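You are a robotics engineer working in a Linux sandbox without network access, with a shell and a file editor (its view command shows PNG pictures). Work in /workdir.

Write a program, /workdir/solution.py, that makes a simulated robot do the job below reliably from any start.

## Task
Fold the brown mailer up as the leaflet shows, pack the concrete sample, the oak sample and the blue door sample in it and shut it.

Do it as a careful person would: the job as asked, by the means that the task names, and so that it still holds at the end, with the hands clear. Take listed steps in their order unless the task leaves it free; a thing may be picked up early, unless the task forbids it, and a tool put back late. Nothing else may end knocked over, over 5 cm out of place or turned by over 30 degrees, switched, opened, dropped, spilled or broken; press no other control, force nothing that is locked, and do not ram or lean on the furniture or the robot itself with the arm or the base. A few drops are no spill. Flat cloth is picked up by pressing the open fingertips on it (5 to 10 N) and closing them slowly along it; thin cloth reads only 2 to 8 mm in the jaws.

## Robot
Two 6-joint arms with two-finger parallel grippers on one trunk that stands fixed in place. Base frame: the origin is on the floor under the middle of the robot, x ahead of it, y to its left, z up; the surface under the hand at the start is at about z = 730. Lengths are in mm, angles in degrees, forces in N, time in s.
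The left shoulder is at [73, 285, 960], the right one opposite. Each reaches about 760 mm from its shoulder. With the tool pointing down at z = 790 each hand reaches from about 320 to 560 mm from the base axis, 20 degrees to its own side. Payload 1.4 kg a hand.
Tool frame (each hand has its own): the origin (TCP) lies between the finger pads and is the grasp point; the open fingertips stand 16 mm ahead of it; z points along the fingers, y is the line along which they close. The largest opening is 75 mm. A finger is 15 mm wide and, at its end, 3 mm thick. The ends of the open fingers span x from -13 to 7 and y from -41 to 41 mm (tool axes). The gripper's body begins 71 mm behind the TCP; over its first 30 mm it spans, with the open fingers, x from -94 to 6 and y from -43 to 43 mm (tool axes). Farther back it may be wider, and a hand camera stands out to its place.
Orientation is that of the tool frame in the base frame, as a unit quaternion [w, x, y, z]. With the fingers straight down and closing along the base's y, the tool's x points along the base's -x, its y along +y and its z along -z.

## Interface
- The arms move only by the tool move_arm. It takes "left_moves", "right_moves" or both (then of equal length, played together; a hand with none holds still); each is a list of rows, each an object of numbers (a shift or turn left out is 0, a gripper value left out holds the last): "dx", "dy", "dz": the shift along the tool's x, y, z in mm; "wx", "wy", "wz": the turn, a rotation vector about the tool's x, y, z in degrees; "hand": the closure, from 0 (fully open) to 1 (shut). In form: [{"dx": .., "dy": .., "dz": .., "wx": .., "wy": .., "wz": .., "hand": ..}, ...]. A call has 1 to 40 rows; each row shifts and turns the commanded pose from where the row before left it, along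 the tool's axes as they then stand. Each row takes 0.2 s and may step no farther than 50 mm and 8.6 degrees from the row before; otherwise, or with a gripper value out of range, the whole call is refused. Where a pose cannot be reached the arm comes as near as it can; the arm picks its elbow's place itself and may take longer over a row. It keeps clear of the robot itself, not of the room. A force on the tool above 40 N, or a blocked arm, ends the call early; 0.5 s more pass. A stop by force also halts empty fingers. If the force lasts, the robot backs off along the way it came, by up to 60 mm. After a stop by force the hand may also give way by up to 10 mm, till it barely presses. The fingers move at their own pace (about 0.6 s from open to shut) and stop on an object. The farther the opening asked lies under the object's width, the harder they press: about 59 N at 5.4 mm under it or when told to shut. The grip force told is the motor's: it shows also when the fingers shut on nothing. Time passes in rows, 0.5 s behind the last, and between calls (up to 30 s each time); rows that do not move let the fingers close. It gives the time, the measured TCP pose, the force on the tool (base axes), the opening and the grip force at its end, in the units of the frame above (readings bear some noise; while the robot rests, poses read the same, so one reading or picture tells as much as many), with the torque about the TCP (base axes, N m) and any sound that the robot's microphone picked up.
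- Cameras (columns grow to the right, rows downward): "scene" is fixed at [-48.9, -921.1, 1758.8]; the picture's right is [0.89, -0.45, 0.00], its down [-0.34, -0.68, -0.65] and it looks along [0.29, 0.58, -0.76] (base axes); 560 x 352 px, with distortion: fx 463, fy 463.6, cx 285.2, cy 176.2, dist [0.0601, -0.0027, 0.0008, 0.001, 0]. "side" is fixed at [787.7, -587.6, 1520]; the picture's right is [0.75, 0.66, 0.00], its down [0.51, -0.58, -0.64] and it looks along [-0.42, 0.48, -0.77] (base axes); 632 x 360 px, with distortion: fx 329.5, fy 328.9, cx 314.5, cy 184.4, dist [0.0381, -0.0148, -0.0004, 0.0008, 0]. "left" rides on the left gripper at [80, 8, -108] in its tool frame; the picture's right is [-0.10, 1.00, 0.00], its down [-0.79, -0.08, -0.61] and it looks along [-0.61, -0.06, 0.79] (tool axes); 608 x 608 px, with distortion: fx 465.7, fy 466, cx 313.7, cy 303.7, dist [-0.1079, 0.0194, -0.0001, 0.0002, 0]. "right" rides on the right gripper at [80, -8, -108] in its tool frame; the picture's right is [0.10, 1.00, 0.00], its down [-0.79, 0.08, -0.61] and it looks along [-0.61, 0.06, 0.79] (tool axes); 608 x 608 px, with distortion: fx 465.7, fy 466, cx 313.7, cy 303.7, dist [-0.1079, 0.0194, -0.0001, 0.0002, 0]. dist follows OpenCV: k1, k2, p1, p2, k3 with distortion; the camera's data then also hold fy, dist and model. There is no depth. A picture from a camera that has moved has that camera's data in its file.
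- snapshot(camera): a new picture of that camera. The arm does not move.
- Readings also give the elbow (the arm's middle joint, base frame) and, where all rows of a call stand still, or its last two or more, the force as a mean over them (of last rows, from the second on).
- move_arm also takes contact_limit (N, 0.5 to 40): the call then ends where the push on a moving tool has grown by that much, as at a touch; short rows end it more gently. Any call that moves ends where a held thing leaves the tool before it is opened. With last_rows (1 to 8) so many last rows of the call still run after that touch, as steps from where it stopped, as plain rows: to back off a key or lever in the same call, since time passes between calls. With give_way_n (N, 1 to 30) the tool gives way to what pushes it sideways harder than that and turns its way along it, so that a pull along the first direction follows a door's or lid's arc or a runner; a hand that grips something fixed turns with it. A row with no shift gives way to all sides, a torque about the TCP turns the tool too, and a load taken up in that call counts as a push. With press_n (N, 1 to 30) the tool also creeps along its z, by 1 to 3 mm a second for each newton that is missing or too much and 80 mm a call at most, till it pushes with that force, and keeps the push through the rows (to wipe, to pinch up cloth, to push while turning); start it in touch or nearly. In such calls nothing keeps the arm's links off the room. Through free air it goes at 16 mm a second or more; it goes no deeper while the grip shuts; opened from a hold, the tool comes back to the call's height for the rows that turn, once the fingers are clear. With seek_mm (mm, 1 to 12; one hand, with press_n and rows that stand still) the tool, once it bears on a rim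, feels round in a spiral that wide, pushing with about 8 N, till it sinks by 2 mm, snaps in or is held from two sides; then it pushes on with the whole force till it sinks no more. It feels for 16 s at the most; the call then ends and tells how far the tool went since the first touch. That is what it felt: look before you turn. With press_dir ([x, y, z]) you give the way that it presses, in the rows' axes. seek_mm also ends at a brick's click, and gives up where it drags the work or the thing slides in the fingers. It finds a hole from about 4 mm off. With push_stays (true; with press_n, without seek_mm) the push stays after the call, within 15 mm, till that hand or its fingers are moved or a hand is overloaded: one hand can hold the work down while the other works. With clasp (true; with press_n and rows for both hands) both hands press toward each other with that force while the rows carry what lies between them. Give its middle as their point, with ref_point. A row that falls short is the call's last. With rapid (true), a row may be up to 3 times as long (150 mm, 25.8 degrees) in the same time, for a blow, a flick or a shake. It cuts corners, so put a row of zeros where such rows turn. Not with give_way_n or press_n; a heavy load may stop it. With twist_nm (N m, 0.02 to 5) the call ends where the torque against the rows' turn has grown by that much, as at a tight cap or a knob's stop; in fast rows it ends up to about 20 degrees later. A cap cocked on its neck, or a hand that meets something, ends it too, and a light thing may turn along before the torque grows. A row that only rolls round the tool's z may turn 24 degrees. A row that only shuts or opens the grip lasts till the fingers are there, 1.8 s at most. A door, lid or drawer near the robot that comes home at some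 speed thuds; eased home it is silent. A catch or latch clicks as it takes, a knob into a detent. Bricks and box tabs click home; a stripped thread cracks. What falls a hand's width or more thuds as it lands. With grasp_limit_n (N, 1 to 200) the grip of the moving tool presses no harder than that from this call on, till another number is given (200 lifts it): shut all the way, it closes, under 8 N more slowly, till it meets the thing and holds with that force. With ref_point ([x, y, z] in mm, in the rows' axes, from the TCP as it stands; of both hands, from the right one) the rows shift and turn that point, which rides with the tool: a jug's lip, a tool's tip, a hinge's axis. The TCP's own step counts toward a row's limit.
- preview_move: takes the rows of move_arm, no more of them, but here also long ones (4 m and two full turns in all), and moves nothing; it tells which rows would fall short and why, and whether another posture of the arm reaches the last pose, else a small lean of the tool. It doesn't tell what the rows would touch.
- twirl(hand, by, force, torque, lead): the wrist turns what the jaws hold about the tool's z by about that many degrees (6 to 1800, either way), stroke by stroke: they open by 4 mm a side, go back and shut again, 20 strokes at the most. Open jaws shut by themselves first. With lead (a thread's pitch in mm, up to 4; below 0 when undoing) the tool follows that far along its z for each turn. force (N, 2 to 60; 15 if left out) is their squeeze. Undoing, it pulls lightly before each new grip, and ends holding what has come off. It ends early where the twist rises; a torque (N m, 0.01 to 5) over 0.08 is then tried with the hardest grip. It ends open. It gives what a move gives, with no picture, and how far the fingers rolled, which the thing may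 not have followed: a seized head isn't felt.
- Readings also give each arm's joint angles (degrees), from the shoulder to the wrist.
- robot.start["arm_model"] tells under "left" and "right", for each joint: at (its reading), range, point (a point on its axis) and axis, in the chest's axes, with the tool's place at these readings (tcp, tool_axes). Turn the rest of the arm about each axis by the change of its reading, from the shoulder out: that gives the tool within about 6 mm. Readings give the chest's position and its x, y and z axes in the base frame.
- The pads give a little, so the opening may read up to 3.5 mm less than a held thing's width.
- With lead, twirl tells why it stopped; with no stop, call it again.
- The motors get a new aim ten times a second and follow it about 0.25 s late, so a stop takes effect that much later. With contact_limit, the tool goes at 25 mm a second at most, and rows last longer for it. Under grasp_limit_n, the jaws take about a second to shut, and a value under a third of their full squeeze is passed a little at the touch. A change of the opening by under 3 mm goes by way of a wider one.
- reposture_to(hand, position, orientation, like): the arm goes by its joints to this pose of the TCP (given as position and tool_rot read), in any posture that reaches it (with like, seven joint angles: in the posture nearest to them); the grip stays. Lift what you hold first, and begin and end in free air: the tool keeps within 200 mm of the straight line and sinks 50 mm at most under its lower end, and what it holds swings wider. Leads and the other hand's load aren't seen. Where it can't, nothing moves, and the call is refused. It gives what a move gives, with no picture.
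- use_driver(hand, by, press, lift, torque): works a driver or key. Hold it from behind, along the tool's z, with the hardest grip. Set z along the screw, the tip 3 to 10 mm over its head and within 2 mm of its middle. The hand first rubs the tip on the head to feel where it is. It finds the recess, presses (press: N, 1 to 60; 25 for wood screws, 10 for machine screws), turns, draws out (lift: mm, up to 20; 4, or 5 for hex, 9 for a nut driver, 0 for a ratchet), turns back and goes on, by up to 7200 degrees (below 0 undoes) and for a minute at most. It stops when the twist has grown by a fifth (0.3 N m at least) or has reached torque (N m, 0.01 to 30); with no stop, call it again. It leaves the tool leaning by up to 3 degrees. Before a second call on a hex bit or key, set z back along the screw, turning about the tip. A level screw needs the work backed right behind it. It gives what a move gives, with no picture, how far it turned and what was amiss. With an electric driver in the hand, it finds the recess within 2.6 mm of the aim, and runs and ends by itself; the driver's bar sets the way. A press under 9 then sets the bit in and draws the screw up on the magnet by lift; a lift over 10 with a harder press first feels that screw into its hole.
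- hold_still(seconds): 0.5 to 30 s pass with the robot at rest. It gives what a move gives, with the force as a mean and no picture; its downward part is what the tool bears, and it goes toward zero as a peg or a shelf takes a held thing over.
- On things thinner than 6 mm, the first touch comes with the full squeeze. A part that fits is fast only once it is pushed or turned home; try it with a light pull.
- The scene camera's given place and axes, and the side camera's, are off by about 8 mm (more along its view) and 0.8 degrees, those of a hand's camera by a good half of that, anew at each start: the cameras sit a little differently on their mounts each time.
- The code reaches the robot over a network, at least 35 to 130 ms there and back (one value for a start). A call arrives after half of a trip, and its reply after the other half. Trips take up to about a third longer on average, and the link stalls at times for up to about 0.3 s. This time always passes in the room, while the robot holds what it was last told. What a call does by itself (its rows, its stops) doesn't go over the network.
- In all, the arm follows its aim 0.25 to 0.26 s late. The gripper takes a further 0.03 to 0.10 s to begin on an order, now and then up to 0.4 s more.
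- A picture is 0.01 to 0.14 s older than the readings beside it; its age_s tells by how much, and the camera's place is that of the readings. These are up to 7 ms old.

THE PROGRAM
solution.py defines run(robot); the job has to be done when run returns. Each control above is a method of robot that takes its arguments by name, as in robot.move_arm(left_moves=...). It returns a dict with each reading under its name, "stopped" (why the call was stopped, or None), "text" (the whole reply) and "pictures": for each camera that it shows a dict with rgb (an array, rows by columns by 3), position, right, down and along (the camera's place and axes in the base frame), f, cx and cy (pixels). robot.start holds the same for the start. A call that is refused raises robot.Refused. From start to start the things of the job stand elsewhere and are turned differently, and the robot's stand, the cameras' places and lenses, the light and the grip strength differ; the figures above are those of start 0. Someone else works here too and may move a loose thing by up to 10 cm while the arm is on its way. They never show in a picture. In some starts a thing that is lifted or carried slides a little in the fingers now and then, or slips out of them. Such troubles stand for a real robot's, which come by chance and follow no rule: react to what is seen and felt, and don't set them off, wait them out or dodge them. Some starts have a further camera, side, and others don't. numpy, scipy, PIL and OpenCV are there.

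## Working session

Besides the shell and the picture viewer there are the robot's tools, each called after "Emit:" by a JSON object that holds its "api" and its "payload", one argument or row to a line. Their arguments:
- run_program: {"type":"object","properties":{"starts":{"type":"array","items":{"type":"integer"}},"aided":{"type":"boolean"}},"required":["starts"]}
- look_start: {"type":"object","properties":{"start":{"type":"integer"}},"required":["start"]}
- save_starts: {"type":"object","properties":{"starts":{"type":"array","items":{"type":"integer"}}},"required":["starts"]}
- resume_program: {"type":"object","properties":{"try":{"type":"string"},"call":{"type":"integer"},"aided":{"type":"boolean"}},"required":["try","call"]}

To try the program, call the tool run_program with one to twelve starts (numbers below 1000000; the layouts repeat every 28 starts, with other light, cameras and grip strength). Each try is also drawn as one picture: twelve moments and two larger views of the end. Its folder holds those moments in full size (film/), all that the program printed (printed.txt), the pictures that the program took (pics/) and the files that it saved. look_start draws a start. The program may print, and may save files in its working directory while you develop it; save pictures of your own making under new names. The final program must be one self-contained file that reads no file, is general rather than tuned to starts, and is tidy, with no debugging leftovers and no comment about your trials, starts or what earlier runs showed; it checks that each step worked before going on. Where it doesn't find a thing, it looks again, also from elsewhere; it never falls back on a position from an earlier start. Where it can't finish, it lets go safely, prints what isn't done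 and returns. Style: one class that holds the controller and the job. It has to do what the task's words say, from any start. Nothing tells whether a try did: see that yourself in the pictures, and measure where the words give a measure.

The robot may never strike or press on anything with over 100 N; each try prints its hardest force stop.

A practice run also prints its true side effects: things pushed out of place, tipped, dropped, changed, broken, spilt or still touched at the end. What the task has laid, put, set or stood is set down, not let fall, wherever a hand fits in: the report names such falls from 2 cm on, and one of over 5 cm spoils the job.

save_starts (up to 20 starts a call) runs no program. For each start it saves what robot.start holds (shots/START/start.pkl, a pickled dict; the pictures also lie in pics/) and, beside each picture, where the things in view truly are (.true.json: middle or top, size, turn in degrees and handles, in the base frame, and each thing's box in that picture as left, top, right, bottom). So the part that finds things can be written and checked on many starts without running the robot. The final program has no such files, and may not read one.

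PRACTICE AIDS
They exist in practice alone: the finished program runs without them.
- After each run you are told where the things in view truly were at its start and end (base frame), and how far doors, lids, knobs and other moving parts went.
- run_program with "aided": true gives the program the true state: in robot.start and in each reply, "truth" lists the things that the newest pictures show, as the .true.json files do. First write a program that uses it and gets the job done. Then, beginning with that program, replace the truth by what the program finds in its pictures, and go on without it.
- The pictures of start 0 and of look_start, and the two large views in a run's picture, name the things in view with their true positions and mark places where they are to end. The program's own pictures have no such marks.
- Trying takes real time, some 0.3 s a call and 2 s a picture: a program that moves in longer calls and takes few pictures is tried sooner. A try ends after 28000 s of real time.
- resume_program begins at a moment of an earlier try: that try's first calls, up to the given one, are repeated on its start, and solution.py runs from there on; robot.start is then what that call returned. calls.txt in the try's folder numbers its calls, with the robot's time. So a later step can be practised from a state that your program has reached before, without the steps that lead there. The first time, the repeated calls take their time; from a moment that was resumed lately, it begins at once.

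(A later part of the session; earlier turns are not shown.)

```bash
cd /workdir/dev && wc -l *.py && cat core.py model.py
```

```text
    33 base.py
    10 build.py
    11 c.py
    10 c2.py
    16 cal1.py
    44 cal2.py
    55 cal3.py
   198 core.py
   183 ctl.py
   105 devx.py
    35 e1.py
    31 e2.py
     4 e3.py
    18 e4.py
    18 e5.py
    22 e6.py
    24 e7.py
    15 e8.py
    13 e9.py
    57 flat.py
   168 geo.py
   541 job.py
    12 k1.py
    17 k2.py
    40 kin.py
    20 lay.py
   155 model.py
    15 mont.py
     8 o1.py
     4 off.py
     9 p1.py
     6 p2.py
     9 p3.py
     6 p4.py
    35 vis.py
     9 x.py
    18 x_front.py
  1974 total
import re

import cv2
import numpy as np
from scipy.ndimage import gaussian_filter, map_coordinates
from scipy.spatial.distance import cdist
from scipy.spatial.transform import Rotation

HANDS = ("left", "right")
JOINTS = [0, 1, 3, 4, 5, 6]
TABLE = 730.0
CARD = 3.0
TIP = np.array([0.0, 0.0, 16.0])
EX, EY, EZ = np.eye(3)


def unit(v):
    v = np.asarray(v, float)
    return v / np.linalg.norm(v)


def rot(axis, degrees):
    x, y, z = axis
    k = np.array([[0, -z, y], [z, 0, -x], [-y, x, 0]])
    a = np.radians(degrees)
    return np.eye(3) + np.sin(a) * k + (1 - np.cos(a)) * (k @ k)


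def from_rotvec(v):
    angle = np.linalg.norm(v)
    return rot(np.asarray(v) / angle, angle) if angle > 1e-12 else np.eye(3)


def to_rotvec(m):
    v = np.array([m[2, 1] - m[1, 2], m[0, 2] - m[2, 0], m[1, 0] - m[0, 1]]) / 2
    s, c = np.linalg.norm(v), (np.trace(m) - 1) / 2
    if c < -0.9:
        return np.degrees(Rotation.from_matrix(m).as_rotvec())
    return np.degrees(v * (np.arctan2(s, c) / s if s > 1e-12 else 1.0))


def from_quat(q):
    return Rotation.from_quat([q[1], q[2], q[3], q[0]]).as_matrix()


def nearest_rotation(m):
    u, _, v = np.linalg.svd(m)
    return u @ v


def tool_axes(z, x):
    """The tool orientation whose fingers point along z, with the camera's side toward x."""
    z = unit(z)
    x = unit(np.asarray(x, float) - z * np.dot(x, z))
    return np.column_stack([x, np.cross(z, x), z])


def leaning(toward_x, toward_y, camera):
    """Fingers down, their ends leaning by these angles, with the camera's side at this bearing."""
    z = unit([np.tan(np.radians(toward_x)), np.tan(np.radians(toward_y)), -1])
    side = rot(EZ, camera) @ EX
    return tool_axes(z, side - (z - EZ) * (z @ side) / (1 - z[2]))


def wrap(degrees):
    return (degrees + 180) % 360 - 180


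def cross(a, b):
    return np.stack([a[..., 1] * b[..., 2] - a[..., 2] * b[..., 1],
                     a[..., 2] * b[..., 0] - a[..., 0] * b[..., 2],
                     a[..., 0] * b[..., 1] - a[..., 1] * b[..., 0]], -1)


# Errors of an arm: joint zeros (6), camera turn and shift (3, 3), base turn and shift (3, 3),
# joint give per N m of weight (6).
ERROR_MEAN = np.r_[np.zeros(18), 0, 0.035, 0.015, 0.3, 0.45, 0.1]
ERROR_SPREAD = np.r_[0.6, 0.8, 0.7, 2.0, 2.0, 3.0, [0.4] * 3, [3.5] * 3, 0.5, 1.0, 0.1, [15.0] * 3,
                     0.001, 0.015, 0.02, 0.15, 0.25, 0.1]
PLAY = np.array([0, 0, 0, 0.11, 0.1, 0.05])
SOFTNESS = 1 / np.array([5.0, 5.3, 6.0, 0.32, 0.23, 0.19])
LINK_KG = np.array([1.3, 0.9, 0.45, 0.4, 0.65])


def make_arm(model, chest):
    axes = np.array(model["axis"])[JOINTS]
    return dict(at=np.array(model["at"])[JOINTS], range=np.array(model["range"])[JOINTS],
                point=np.array(model["point"])[JOINTS] + chest,
                axis=axes / np.linalg.norm(axes, axis=1)[:, None],
                tcp=np.array(model["tcp"]) + chest,
                tool=nearest_rotation(np.array(model["tool_axes"]).T), error=ERROR_MEAN.copy())


def forward(arm, q):
    """TCP, tool axes, joint points and joint axes as the motors would read them."""
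    turn, shift = np.eye(3), np.zeros(3)
    points, axes = np.empty((6, 3)), np.empty((6, 3))
    for k in range(6):
        points[k], axes[k] = turn @ arm["point"][k] + shift, turn @ arm["axis"][k]
        turn = turn @ rot(arm["axis"][k], q[k] - arm["at"][k])
        shift = points[k] - turn @ arm["point"][k]
    return turn @ arm["tcp"] + shift, turn @ arm["tool"], points, axes


def weight_torque(tcp, tool, points, axes):
    centres = np.vstack([(points[1:4] + points[2:5]) / 2, points[5], tcp + tool @ [-40, 0, -95]])
    torque = np.zeros(6)
    for k, (kg, centre) in enumerate(zip(LINK_KG, centres)):
        arm, axis = centre - points[:k + 2], axes[:k + 2]
        torque[:k + 2] -= 9.81e-3 * kg * (axis[:, 0] * arm[:, 1] - axis[:, 1] * arm[:, 0])
    return torque


def true_forward(arm, q, error=None):
    """As forward, but where the arm really is."""
    e = arm["error"] if error is None else error
    torque = weight_torque(*forward(arm, q))
    tcp, tool, points, axes = forward(arm, q + e[:6] + e[18:24] * torque + PLAY * np.tanh(torque / 0.03))
    turn = from_rotvec(e[12:15])
    shift = arm["point"][0] + e[15:18] - turn @ arm["point"][0]
    return turn @ tcp + shift, turn @ tool, points @ turn.T + shift, axes @ turn.T


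# Balls that cover a hand: their middles in the tool's axes, from the shut fingertips, and their radii.
HAND_BALLS = np.array([[1, 0, -6, 6], [-7, 0, -22, 14], [-17, 0, -45, 23], [-55, 0, -70, 25],
                       [-18, 22, -93, 28], [-18, -22, -93, 28], [-70, 22, -93, 28], [-70, -22, -93, 28],
                       [-44, 0, -135, 33], [-44, 0, -182, 38], [15, 0, -132, 14], [45, 0, -132, 14],
                       [86, 0, -131, 26]], float)


def arm_balls(arm, q):
    """Balls (x, y, z, radius) that cover the hand, the forearm and the upper arm."""
    tcp, tool, points, _ = true_forward(arm, q)
    steps = np.linspace(0, 1, 5)[:, None]
    fore = np.vstack([points[2] + (points[3] - points[2]) * steps, points[4]])
    upper = np.vstack([points[0], points[1] + (points[2] - points[1]) * steps[:4]])
    return (np.c_[(HAND_BALLS[:, :3] + TIP) @ tool.T + tcp, HAND_BALLS[:, 3]],
            np.c_[fore, np.full(len(fore), 42)], np.c_[upper, np.full(len(upper), 42)])


def gaps(balls, others):
    """How far each ball stays from the nearest of the others."""
    return (cdist(balls[:, :3], others[:, :3]) - others[:, 3]).min(1) - balls[:, 3]


def inverse(arm, tcp, tool, seed, model=true_forward, steps=40):
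    """Joint readings that bring the tool to a pose, and what is left over in mm."""
    q = np.array(seed, float)
    low, high = arm["range"][:, 0] + 1.5, arm["range"][:, 1] - 1.5
    for _ in range(steps):
        at, axes_now, points, axes = model(arm, q)
        miss = np.r_[tcp - at, 120 * np.radians(to_rotvec(tool @ axes_now.T))]
        if np.linalg.norm(miss) < 0.05:
            break
        jac = np.vstack([cross(axes, at - points).T, 120 * axes.T])
        pull = jac.T @ miss
        jac[:, ((q <= low) & (pull < 0)) | ((q >= high) & (pull > 0))] = 0
        step = np.degrees(np.linalg.solve(jac.T @ jac + 30 * np.eye(6), jac.T @ miss))
        if np.abs(step).max() < 0.002:
            break
        q = np.clip(q + step * min(1, 25 / np.abs(step).max()), low, high)
    return q, np.linalg.norm(miss)


def make_camera(picture):
    return dict(rgb=picture.get("rgb"), at=np.array(picture["position"], float),
                axes=nearest_rotation(np.column_stack([picture["right"], picture["down"], picture["along"]])),
                f=np.array([picture["f"], picture.get("fy", picture["f"])]),
                c=np.array([picture["cx"], picture["cy"]]),
                dist=np.array(picture.get("dist", np.zeros(5)), float))


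def project(cam, points):
    local = (np.asarray(points, float) - cam["at"]) @ cam["axes"]
    depth = np.maximum(local[..., 2], 1e-3)
    x, y = local[..., 0] / depth, local[..., 1] / depth
    k1, k2, p1, p2, k3 = cam["dist"]
    r2 = np.minimum(x * x + y * y, 1.8)
    gain = 1 + r2 * (k1 + r2 * (k2 + r2 * k3))
    return np.stack([x * gain + 2 * p1 * x * y + p2 * (r2 + 2 * x * x),
                     y * gain + p1 * (r2 + 2 * y * y) + 2 * p2 * x * y], -1) * cam["f"] + cam["c"]


def rays(cam, pixels):
    k = np.array([[cam["f"][0], 0, cam["c"][0]], [0, cam["f"][1], cam["c"][1]], [0, 0, 1]])
    flat = cv2.undistortPoints(np.asarray(pixels, float).reshape(-1, 1, 2), k, cam["dist"]).reshape(-1, 2)
    return np.c_[flat, np.ones(len(flat))] @ cam["axes"].T


def on_level(cam, pixels, z):
    ray = rays(cam, pixels)
    return cam["at"] + ray * ((z - cam["at"][2]) / ray[:, 2])[:, None]


def moved(cam, x, about=None):
    turn = from_rotvec(x[:3])
    about = cam["at"] if about is None else about
    return dict(cam, axes=turn @ cam["axes"], at=about + turn @ (cam["at"] - about) + x[3:6])


# The blank, in its own frame: x from the floor's middle toward the lid, y to the left, z up from the table.
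# Each panel: parent, a point on its crease, the crease's axis, and its outline while flat.
HINGE_Z = CARD / 2


def blank_panels():
    def both(half):
        return half + [(x, -y) for x, y in reversed(half)]

    panels = {
        "floor": (None, (0, 0), None, both([(-61.5, 103.4), (61.5, 103.4)])),
        "front": ("floor", (-61.5, 0), EY, both([(-123.3, 1), (-126.5, 7.8), (-134.2, 11), (-134.2, 100),
                                                 (-61.5, 100)])),
        "back": ("floor", (61.5, 0), -EY, both([(61.5, 100), (134.3, 100)])),
        "lid": ("back", (134.3, 0), -EY, both([(134.3, 92.5), (254, 92.5)])),
        "tuck": ("lid", (254, 0), -EY, both([(254, 87.2), (296, 87.2), (308, 84), (316.5, 75.5), (319.7, 64)])),
    }
    ear = [(64.5, 100), (64.5, 152.4), (68.2, 156.4), (116.8, 156.4), (129.8, 131.9), (131.8, 100)]
    for side, s in (("left", 1), ("right", -1)):
        for name, parent, y, outline in (
                ("front ear", "front", 100, [(-x, y) for x, y in reversed(ear)]),
                ("back ear", "back", 100, ear),
                ("outer", "floor", 103.4, [(-62.6, 103.4), (-62.6, 176.2), (62.6, 176.2), (62.6, 103.4)]),
                ("top", side + " outer", 176.3, [(-58.6, 176.3), (-58.4, 183.3), (58.4, 183.3), (58.6, 176.3)]),
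                ("inner", side + " top", 183.3, [(-58.4, 183.3), (-55.7, 252.9), (55.7, 252.9), (58.4, 183.3)]),
                ("wing", "lid", 92.5, [(136.5, 92.5), (137, 100.4), (148.8, 122.9), (165, 139.9), (186.5, 155.4),
                                       (224.3, 155.4), (246, 92.5)])):
            panels[side + " " + name] = (parent, (0, s * y), s * EX, [(x, s * y) for x, y in outline][::s])
    return {name: dict(parent=parent, point=np.array([*point, HINGE_Z]), axis=axis, outline=np.array(outline, float))
            for name, (parent, point, axis, outline) in panels.items()}


PANELS = blank_panels()


def panel_frames(angles):
    """Turn and shift of each panel, in the blank's frame, for these crease angles."""
    frames = {}
    for name, panel in PANELS.items():
        if panel["parent"] is None:
            frames[name] = np.eye(3), np.zeros(3)
        else:
            turn, shift = frames[panel["parent"]]
            fold = turn @ rot(panel["axis"], angles.get(name, 0.0))
            frames[name] = fold, turn @ panel["point"] + shift - fold @ panel["point"]
    return frames


def panel_grid(outline, step=11.0):
    """Points on a panel's rim and within it."""
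    rim = [a + (b - a) * u for a, b in zip(outline, np.roll(outline, -1, 0))
           for u in np.linspace(0, 1, int(np.linalg.norm(b - a) / step) + 1, endpoint=False)]
    low, high = outline.min(0) + step, outline.max(0)
    within = [(x, y) for x in np.arange(low[0], high[0], step) for y in np.arange(low[1], high[1], step)
              if cv2.pointPolygonTest(outline.astype(np.float32), (x, y), True) > step / 2]
    return np.array([(x, y, HINGE_Z) for x, y in rim + within])


GRIDS = {name: panel_grid(panel["outline"]) for name, panel in PANELS.items()}


def card_points(pose, folds):
    turn, shift = box_frame(pose)
    return np.vstack([GRIDS[name] @ r.T + t for name, (r, t) in panel_frames(folds).items()]) @ turn.T + shift


def box_frame(pose):
    return rot(EZ, pose[2]), np.array([pose[0], pose[1], TABLE])


def flat_rim():
    """Points on the flat blank's outline, with their outward normals."""
    points, normals = [], []
    for panel in PANELS.values():
        outline = panel["outline"]
        for a, b in zip(outline, np.roll(outline, -1, 0)):
            length = np.linalg.norm(b - a)
            if length < 9:
                continue
            along = (b - a) / length
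            normal = np.array([-along[1], along[0]])
            for point in a + along * np.linspace(2.5, length - 2.5, max(int(length / 4), 1))[:, None]:
                beyond = tuple(point + 5 * normal)
                covered = any(cv2.pointPolygonTest(p["outline"].astype(np.float32), beyond, True) > -1.5
                              for p in PANELS.values())
                if not covered and not (abs(point[1]) > 250 and 18 < abs(point[0]) < 47):
                    points.append([*point, CARD])
                    normals.append([*normal, 0])
    return np.array(points), np.array(normals)


def brownness(rgb):
    f = rgb.astype(np.float32)
    return (f[..., 0] - f[..., 1]) / (f[..., 0] + f[..., 1] + 30)


def find_edges(cam, points, tangents, outward, reach):
    """Where the picture passes from card to mat near each point: pixel, normal and whether it was found."""
    if "brown" not in cam:
        cam["brown"] = gaussian_filter(brownness(cam["rgb"]), 0.7)
        cam["red"] = gaussian_filter(cam["rgb"][..., 0].astype(np.float32) - 0.75 * cam["rgb"][..., 1], 0.6)
    pixel = project(cam, points)
    along = project(cam, points + tangents) - pixel
    normal = np.c_[-along[:, 1], along[:, 0]]
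    normal /= np.maximum(np.linalg.norm(normal, axis=1), 1e-9)[:, None]
    normal *= np.where(((project(cam, points + outward) - pixel) * normal).sum(1) < 0, -1, 1)[:, None]
    offsets = np.arange(-reach - 4, reach + 4.01, 0.5)
    line = pixel[:, None] + normal[:, None] * offsets[None, :, None]
    brown, red = (map_coordinates(cam[k], [line[..., 1], line[..., 0]], order=1, cval=np.nan)
                  for k in ("brown", "red"))
    drop = red[:, 6:-10] - red[:, 10:-6]
    drop = np.where((brown[:, :-16] > 0.04) & (brown[:, 16:] < 0) & np.isfinite(drop), drop, 0)
    offsets = offsets[8:-8]
    best = np.argmax(drop * np.exp(-0.5 * (offsets / reach) ** 2), 1)
    rows = np.arange(len(best))
    found = (drop[rows, best] > 5) & (best > 0) & (best < len(offsets) - 1)
    best = np.clip(best, 1, len(offsets) - 2)
    before, peak, after = drop[rows, best - 1], drop[rows, best], drop[rows, best + 1]
    fine = np.clip(0.5 * (before - after) / np.minimum(before - 2 * peak + after, -1e-6), -0.5, 0.5)
    return pixel + normal * (offsets[best] + 0.5 * fine)[:, None], normal, found


def jacobian(function, x, step=0.01):
    value = function(x)
    return value, np.column_stack([(function(x + d) - value) / step for d in np.eye(len(x)) * step])


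def place_camera(cam, pose, reaches, spread=(4.0, 20.0)):
    """Fit a camera's place to the flat blank lying at a pose. Gives the camera, its information and the match."""
    turn, shift = box_frame(pose)
    points, normals = RIM[0] @ turn.T + shift, RIM[1] @ turn.T
    tangents = cross(normals, EZ)
    find_edges(cam, points[:1], tangents[:1], normals[:1], 1)
    x = np.zeros(6)
    for reach in reaches:
        target, normal, found = find_edges(moved(cam, x), points, tangents, normals, reach)
        if found.sum() < 20:
            return cam, None, 0
        scale = max(reach / 5, 0.5)
        prior = np.diag(np.repeat(1 / np.array(spread) ** 2, 3)) * 4 * scale ** 2

        def miss(x):
            return ((project(moved(cam, x), points[found]) - target[found]) * normal[found]).sum(1)

        for _ in range(4):
            error, jac = jacobian(miss, x)
            weight = 1 / (1 + (error / scale) ** 2)
            information = jac.T @ (jac * weight[:, None])
            x = x - np.linalg.solve(information + prior, jac.T @ (weight * error) + prior @ x)
    return moved(cam, x), information, int((np.abs(miss(x)) < 1).sum())


RIM = flat_rim()
```

```bash
cd /workdir/dev && cat ctl.py devx.py x.py build.py
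```

```text
class Setback(Exception):
    pass


class Controller:
    def __init__(self, robot):
        self.robot = robot
        self.now = dict(robot.start)
        chest = np.array(robot.start["chest position"])
        self.arms = {h: make_arm(robot.start["arm_model"][h], chest) for h in HANDS}
        self.command = {h: self.read_pose(h) for h in HANDS}
        self.aim = {h: self.joints(h) for h in HANDS}
        self.lean = {h: np.zeros(6) for h in HANDS}
        self.push = {h: np.zeros(3) for h in HANDS}
        self.sights = []
        self.poses = []
        self.box = None
        self.folds = {}

    # ---- readings
    def joints(self, hand):
        return np.array(self.now[hand + "_joint angles"])[JOINTS]

    def read_pose(self, hand):
        return np.array(self.now[hand + "_position"], float), from_quat(self.now[hand + "_tool_rot"])

    def correction(self, hand, q, error=None):
        read, read_axes = forward(self.arms[hand], q)[:2]
        true, true_axes = true_forward(self.arms[hand], q, error)[:2]
        turn = true_axes @ read_axes.T
        return turn, true - turn @ read, read_axes

    def true_pose(self, hand):
        turn, shift, _ = self.correction(hand, self.joints(hand))
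        tcp, tool = self.read_pose(hand)
        return turn @ tcp + shift, turn @ tool

    def true_camera(self, hand, q, cam, error=None):
        e = self.arms[hand]["error"] if error is None else error
        turn, shift, tool = self.correction(hand, q, e)
        return dict(cam, at=turn @ (cam["at"] + tool @ e[9:12]) + shift,
                    axes=turn @ from_rotvec(tool @ e[6:9]) @ cam["axes"])

    def picture(self, camera):
        return make_camera(self.robot.snapshot(camera=camera)["pictures"][camera])

    # ---- motion
    def play(self, paths, grips=None, carrying=False, **options):
        """Send one row for each joint posture in the paths."""
        count, first = max(len(path) for path in paths.values()), 0
        while first < count:
            rows = {hand: [] for hand in paths}
            for i in range(first, min(first + 40, count)):
                for hand, path in paths.items():
                    self.aim[hand] = path[min(i, len(path) - 1)]
                    tcp, tool = forward(self.arms[hand], self.aim[hand])[:2]
                    last, last_tool = self.command[hand]
                    step = np.r_[last_tool.T @ (tcp - last), to_rotvec(last_tool.T @ tool)]
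                    row = dict(zip(("dx", "dy", "dz", "wx", "wy", "wz"), map(float, step)))
                    if grips and grips.get(hand) is not None:
                        grip = np.atleast_1d(grips[hand])
                        row["hand"] = float(grip[min(i, len(grip) - 1)])
                    rows[hand].append(row)
                    self.command[hand] = tcp, tool
            reply = self.robot.move_arm(**{h + "_moves": r for h, r in rows.items()}, **options)
            self.now.update(reply)
            for l in reply["text"].split("\n"):
                if "click" in l or "sound" in l: print("HEARD", l)
            if "out of reach" in reply["text"]: print("SHORT", [l for l in reply["text"].split("\n") if "out of reach" in l])
            stop = reply["stopped"] or ""
            if "left the tool" in stop and not carrying:
                print("LEFT", stop)
                first += int(re.search(r"row (\d+)", stop).group(1))
                for hand, path in paths.items():
                    self.aim[hand] = path[min(first, len(path)) - 1]
                    self.synchronise(hand)
            elif stop or "out of reach" in reply["text"]:
                for hand in paths:
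                    self.aim[hand], self.lean[hand], self.push[hand] = self.joints(hand), np.zeros(6), np.zeros(3)
                    self.synchronise(hand)
                raise Setback(stop or "a pose was out of reach")
            else:
                first += 40

    def joint_path(self, hand, goal, start=None, step=40.0, turn=7.5):
        arm = self.arms[hand]
        start = self.aim[hand] if start is None else start
        poses = [forward(arm, start + (goal - start) * u)[:2] for u in np.linspace(0, 1, 9)]
        need = max(max(np.linalg.norm(a[0] - b[0]) / step, np.linalg.norm(to_rotvec(a[1].T @ b[1])) / turn)
                   for a, b in zip(poses, poses[1:]))
        return [start + (goal - start) * u for u in np.linspace(0, 1, int(8 * need) + 2)[1:]]

    def solve(self, hand, tip, tool, seed=None):
        return inverse(self.arms[hand], tip - tool @ TIP, tool, self.aim[hand] if seed is None else seed)

    def tip_path(self, hand, way, step=30.0, turn=7.0):
        """Joint postures that carry the fingertips straight through these poses, pushing with these forces."""
        arm, q = self.arms[hand], self.aim[hand]
        rest = q - self.lean[hand]
        tcp, tool = true_forward(arm, rest)[:2]
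        tip, push, path = tcp + tool @ TIP, self.push[hand], []
        for next_tip, next_tool, next_push in way:
            spin = to_rotvec(tool.T @ next_tool)
            count = int(max(np.linalg.norm(next_tip - tip) / step, np.linalg.norm(spin) / turn,
                            np.linalg.norm(next_push - push) / 4) * 0.999) + 1
            for u in np.arange(1, count + 1) / count:
                place = tip + (next_tip - tip) * u
                rest, miss = self.solve(hand, place, tool @ from_rotvec(spin * u), rest)
                if miss > 3:
                    print("MISS", hand, np.round(place), round(miss, 1), np.round(rest))
                points, axes = true_forward(arm, rest)[2:]
                torque = cross(axes, place - points) @ (push + (next_push - push) * u) / 1000
                self.lean[hand] = torque * (SOFTNESS + arm["error"][18:24])
                path += self.joint_path(hand, rest + self.lean[hand], q, 48.0, 8.3)
                q = path[-1]
            tip, tool, push = next_tip, next_tool, next_push
        self.aim[hand], self.push[hand] = q, push
        return path

    def synchronise(self, hand):
        """Make the commanded pose known exactly, by a move to the pose of the last aim or to one a little higher."""
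        arm = self.arms[hand]
        here, tool = self.command[hand] = forward(arm, self.aim[hand])[:2]
        x, y, z, w = Rotation.from_matrix(tool).as_quat()
        for tcp in (here, here + [0, 0, 8], here + [12, 0, 12], here - 25 * tool[:, 2]):
            q = inverse(arm, tcp, tool, self.aim[hand], forward)[0]
            try:
                self.now.update(self.robot.reposture_to(hand=hand, position=[float(v) for v in tcp],
                                                        orientation=[float(w), float(x), float(y), float(z)],
                                                        like=[float(v) for v in np.insert(q, 2, 0)]))
            except self.robot.Refused:
                continue
            self.aim[hand], self.command[hand] = q, (tcp, tool)
            return

    # ---- calibration
    def sight(self, hand, reaches):
        cam, q = self.picture(hand), self.joints(hand)
        seen, information, match = place_camera(self.true_camera(hand, q, cam), self.box, reaches)
        if match < 40:
            return False
        turn, shift = box_frame(self.box)
        both = np.kron(np.eye(2), turn)
        tcp, _, points, axes = forward(self.arms[hand], q)
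        jitter = 0.06 * np.vstack([axes.T, np.radians(cross(axes, cam["at"] - points)).T])
        noise = 0.8 * np.linalg.inv(information + 1e-4 * np.eye(6)) + jitter @ jitter.T
        self.sights.append(dict(hand=hand, q=q, cam=dict(at=cam["at"], axes=cam["axes"]), pose=len(self.poses) - 1,
                                at=turn.T @ (seen["at"] - shift), axes=turn.T @ seen["axes"], match=match,
                                whiten=np.linalg.inv(np.linalg.cholesky(both.T @ noise @ both))))
        return True

    def calibrate(self):
        """Fit both arms' errors and the blank's poses to all sights so far."""
        x = np.r_[self.arms["left"]["error"], self.arms["right"]["error"], np.ravel(self.poses)]
        mean = np.r_[ERROR_MEAN, ERROR_MEAN, np.ravel(self.poses)]
        weight = 1 / np.r_[ERROR_SPREAD, ERROR_SPREAD, np.tile([50, 50, 20], len(self.poses))] ** 2
        for _ in range(2):
            normal, pull = np.diag(weight), weight * (x - mean)
            for i, hand in enumerate(HANDS):
                arm, used = self.arms[hand], np.arange(24) + 24 * i
                error, jac = jacobian(lambda e: (true_forward(arm, arm["at"], e)[0] - arm["tcp"]) / 4.0, x[used])
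                normal[np.ix_(used, used)] += jac.T @ jac
                pull[used] += jac.T @ error
            for s in self.sights:
                used = np.r_[np.arange(24) + 24 * HANDS.index(s["hand"]), 48 + 3 * s["pose"] + np.arange(3)]

                def miss(y):
                    cam = self.true_camera(s["hand"], s["q"], s["cam"], y[:24])
                    turn, shift = box_frame(y[24:])
                    return s["whiten"] @ np.r_[to_rotvec(turn.T @ cam["axes"] @ s["axes"].T),
                                               turn.T @ (cam["at"] - shift) - s["at"]]

                error, jac = jacobian(miss, x[used])
                s["miss"] = np.linalg.norm(error)
                trust = min(1.0, 6 / s["miss"]) ** 2 if _ else 1.0
                normal[np.ix_(used, used)] += trust * jac.T @ jac
                pull[used] += trust * jac.T @ error
            x = x - np.linalg.solve(normal, pull)
        self.arms["left"]["error"], self.arms["right"]["error"] = x[:24], x[24:48]
        self.poses = list(x[48:].reshape(-1, 3))
        self.box = self.poses[-1].copy()


import pickle, time, os
np.set_printoptions(suppress=True, linewidth=200, precision=1)
SHORT = {'front wall': 'front', 'back wall': 'back', 'lid': 'lid', 'tuck flap': 'tuck'}
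for _s in ('left', 'right'):
    for _a, _b in (('front ear', 'front ear'), ('back ear', 'back ear'), ('outer wall', 'outer'), ('wall top', 'top'), ('inner wall', 'inner'), ('lid wing', 'wing')):
        SHORT[_s + ' ' + _a] = _s + ' ' + _b
DOWN = tool_axes([0, 0, -1], [-1, 0, 0])
ABBR = lambda k: k.replace('left ', 'L').replace('right ', 'R').replace('front ear', 'fe').replace('back ear', 'be').replace('outer', 'o').replace('inner', 'i').replace('wing', 'w').replace('top', 't')


class Dev(Job):
    def tangles(s):
        return {SHORT[t['name'][13:]]: t['now'] for t in s.now.get('truth', []) if t['name'][13:] in SHORT}

    def thing(s, name):
        return next((t for t in s.now.get('truth', []) if t['name'].startswith(name)), None)

    def tbox(s):
        for t in s.now.get('truth', []):
            if t['name'] == 'brown mailer': return np.array([t['centre'][0], t['centre'][1], (t['yaw'] + 270) % 360 - 180]), t['centre'][2], t['tilt']

    def picture(s, camera):
        r = s.robot.snapshot(camera=camera)
        if 'truth' in r: s.now['truth'] = r['truth']
        return make_camera(r['pictures'][camera])

    def look(s):
        if s.tbox() is None or len(s.tangles()) < 10: s.picture('scene')
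        s.box = s.tbox()[0]; s.folds = {**getattr(s, 'folds', {}), **s.tangles()}

    def find_sample(s, name):
        if s.thing(name) is None: s.picture('scene')
        t = s.thing(name); return np.array([*t['centre'][:2], t['yaw'] + 90.0])

    def samples(s):
        R, t = box_frame(s.tbox()[0])
        for n in ('oak', 'blue', 'concrete'):
            x = s.thing(n)
            if x: print(n, R.T @ (x['centre'] - t), round(wrap(2 * (x['yaw'] + 90 - s.tbox()[0][2])) / 2), x['tilt'])

    def tipb(s, h):
        tcp, tool = s.true_pose(h); R, t = box_frame(s.box); return R.T @ (tcp + tool @ TIP - t)

    def note(s, tag, h=None):
        o = [tag, 't%.0f' % s.now['time']]; f = lambda v: '(%.0f %.0f %.0f)' % tuple(v)
        R, t = box_frame(s.box)
        if h: o += [h[0] + f(s.tipb(h)), 'e' + f(s.tipb(h) - R.T @ (s.tip_pose(h)[0] - t)), 'F' + f(R.T @ s.now[h + '_contact_force'])]
        a = {ABBR(k): round(v) for k, v in s.tangles().items() if abs(v) > 1.5}
        last = s.__dict__.get('_a', {}); s._a = a
        ch = a if h is None else {k: a.get(k, 0) for k in {**last, **a} if abs(a.get(k, 0) - last.get(k, 0)) > 0}
        tb = s.tbox()
        if tb is not None:
            dd = np.r_[R[:2, :2].T @ (tb[0] - s.box)[:2], wrap((tb[0] - s.box)[2])]
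            if abs(dd).max() > 1.2 or tb[2] > 0: o += ['box' + f(dd), 'tilt%d' % tb[2]]
        print(*o, ' '.join('%s=%d' % kv for kv in ch.items()), s.now.get('stopped') or '', *[l for l in s.now['text'].split('\n') if 'sound' in l or 'heard' in l or 'click' in l])

    def snote(s, tag, h=None):
        if s.tbox() is None or s.__dict__.get('seeall'): s.picture('scene')
        s.note(tag, h)

    def preview(s, hand, poses):
        last, last_tool = s.command[hand]; rows = []
        for tip, tool, _ in poses:
            q, m = s.solve(hand, tip, tool); tcp, tool = forward(s.arms[hand], q)[:2]
            rows.append(dict(zip(("dx", "dy", "dz", "wx", "wy", "wz"), map(float, np.r_[last_tool.T @ (tcp - last), to_rotvec(last_tool.T @ tool)]))))
            last, last_tool = tcp, tool; print('  q', q, round(m, 1))
        print(s.robot.preview_move(**{hand + '_moves': rows})['text'][:700])

    def wait(s, t):
        s.now.update(s.robot.hold_still(seconds=t))

    def devcal(s, n=7):
        s.box = s.tbox()[0]; s.poses = [s.box.copy()]; rng = np.random.default_rng(1)
        s.park()
        for h in HANDS: s.synchronise(h)
        for h, sg in (('right', -1), ('left', 1)):
            K = s.arms[h]; k = 0
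            while k < n:
                p = np.array([rng.uniform(250, 520), rng.uniform(-380, 80) if h == 'right' else rng.uniform(-200, 150), rng.uniform(785, 900)])
                az = np.degrees(np.arctan2(p[1] - sg * 300, p[0] - 60))
                R = rot(EZ, az) @ rot(EY, -rng.uniform(-10, 45)) @ rot(EX, rng.uniform(-30, 30)) @ rot(EZ, -85 + 170 * k / (n - 1)) @ DOWN
                q, e1 = inverse(K, p, R, s.aim[h], forward)
                if e1 > .5 or (q < K['range'][:, 0] + 8).any() or (q > K['range'][:, 1] - 8).any() or q[2] < 20: continue
                cam = p + R @ [80, 0, -108]; v = R @ unit([-.3, 0, .95]); hit = cam + v * (733 - cam[2]) / v[2]
                if v[2] > -.5 or np.linalg.norm(hit[:2] - s.box[:2] - 60 * rot(EZ, s.box[2])[:2, 0]) > 190 or cam[2] < 900 or cam[0] < 210: continue
                path = s.joint_path(h, q)
                if min(forward(K, w)[0][2] for w in path) < 775: continue
                s.play({h: path + [q]}); k += 1
                if s.sight(h, (50, 40, 25, 14, 8, 5, 3, 3)):
                    s.calibrate()
                    if s.sights[-1]['miss'] > 12: s.sights.pop(); s.calibrate(); s.calibrate()
            s.park([h])
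        print('cal', s.box, s.tbox(), [(x['match'], round(x['miss'], 1)) for x in s.sights]); print(s.arms['left']['error']); print(s.arms['right']['error'])

    def dump(s, name):
        d = {k: v for k, v in s.__dict__.items() if k not in ('robot', 'now')}; d['_t'] = s.now['time']
        pickle.dump(d, open(name + '.pkl', 'wb')); s.note('DUMP ' + name)


def resume(robot):
    import base64, zlib
    d = Dev.__new__(Dev); d.__dict__.update(pickle.loads(zlib.decompress(base64.b64decode(STATE)))); d.robot = robot; d.now = dict(robot.start)
    return d


def run(robot):
    d = resume(robot); d.seeall = True
    d.carry(np.array([385, -40, 0.])); d.wait(.5); d.dump('packed')
    d.grip_tuck('right'); d.fold_wing('left'); d.let_go('right'); d.park(['right']); d.picture('scene'); d.wait(.5); d.dump('wing1')
    d.grip_tuck('left'); d.fold_wing('right'); d.park(['right']); d.wait(.5); d.dump('wing2')
    d.bend_tuck('left'); d.park(['left']); d.picture('scene'); d.wait(.5); d.dump('bent')
    d.shut_lid('right'); d.wait(10); d.snote('later'); d.picture('right'); d.wait(.5); d.dump('shut')
import sys,base64,zlib,os,pickle,re
os.chdir('/workdir/dev')
src=''.join(open(f).read() for f in ['core.py','model.py','ctl.py','job.py','devx.py',sys.argv[1]])
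if len(sys.argv)>2:
    import glob
    run=glob.glob('/workdir/runs/%s_*'%sys.argv[2])[0]; raw=open(run+'/'+sys.argv[3]+'.pkl','rb').read()
    src+='\nSTATE=%r\n'%base64.b64encode(zlib.compress(raw)).decode()
    t=pickle.loads(raw)['_t']; L=open(run+'/calls.txt').read().split('\n')
    print(run.split('/')[-1],t,[l[:60] for l in L if re.search(r'\b%s\b'%re.escape('%.1f'%t),l)])
compile(src,'s','exec'); open('/workdir/solution.py','w').write(src)
```

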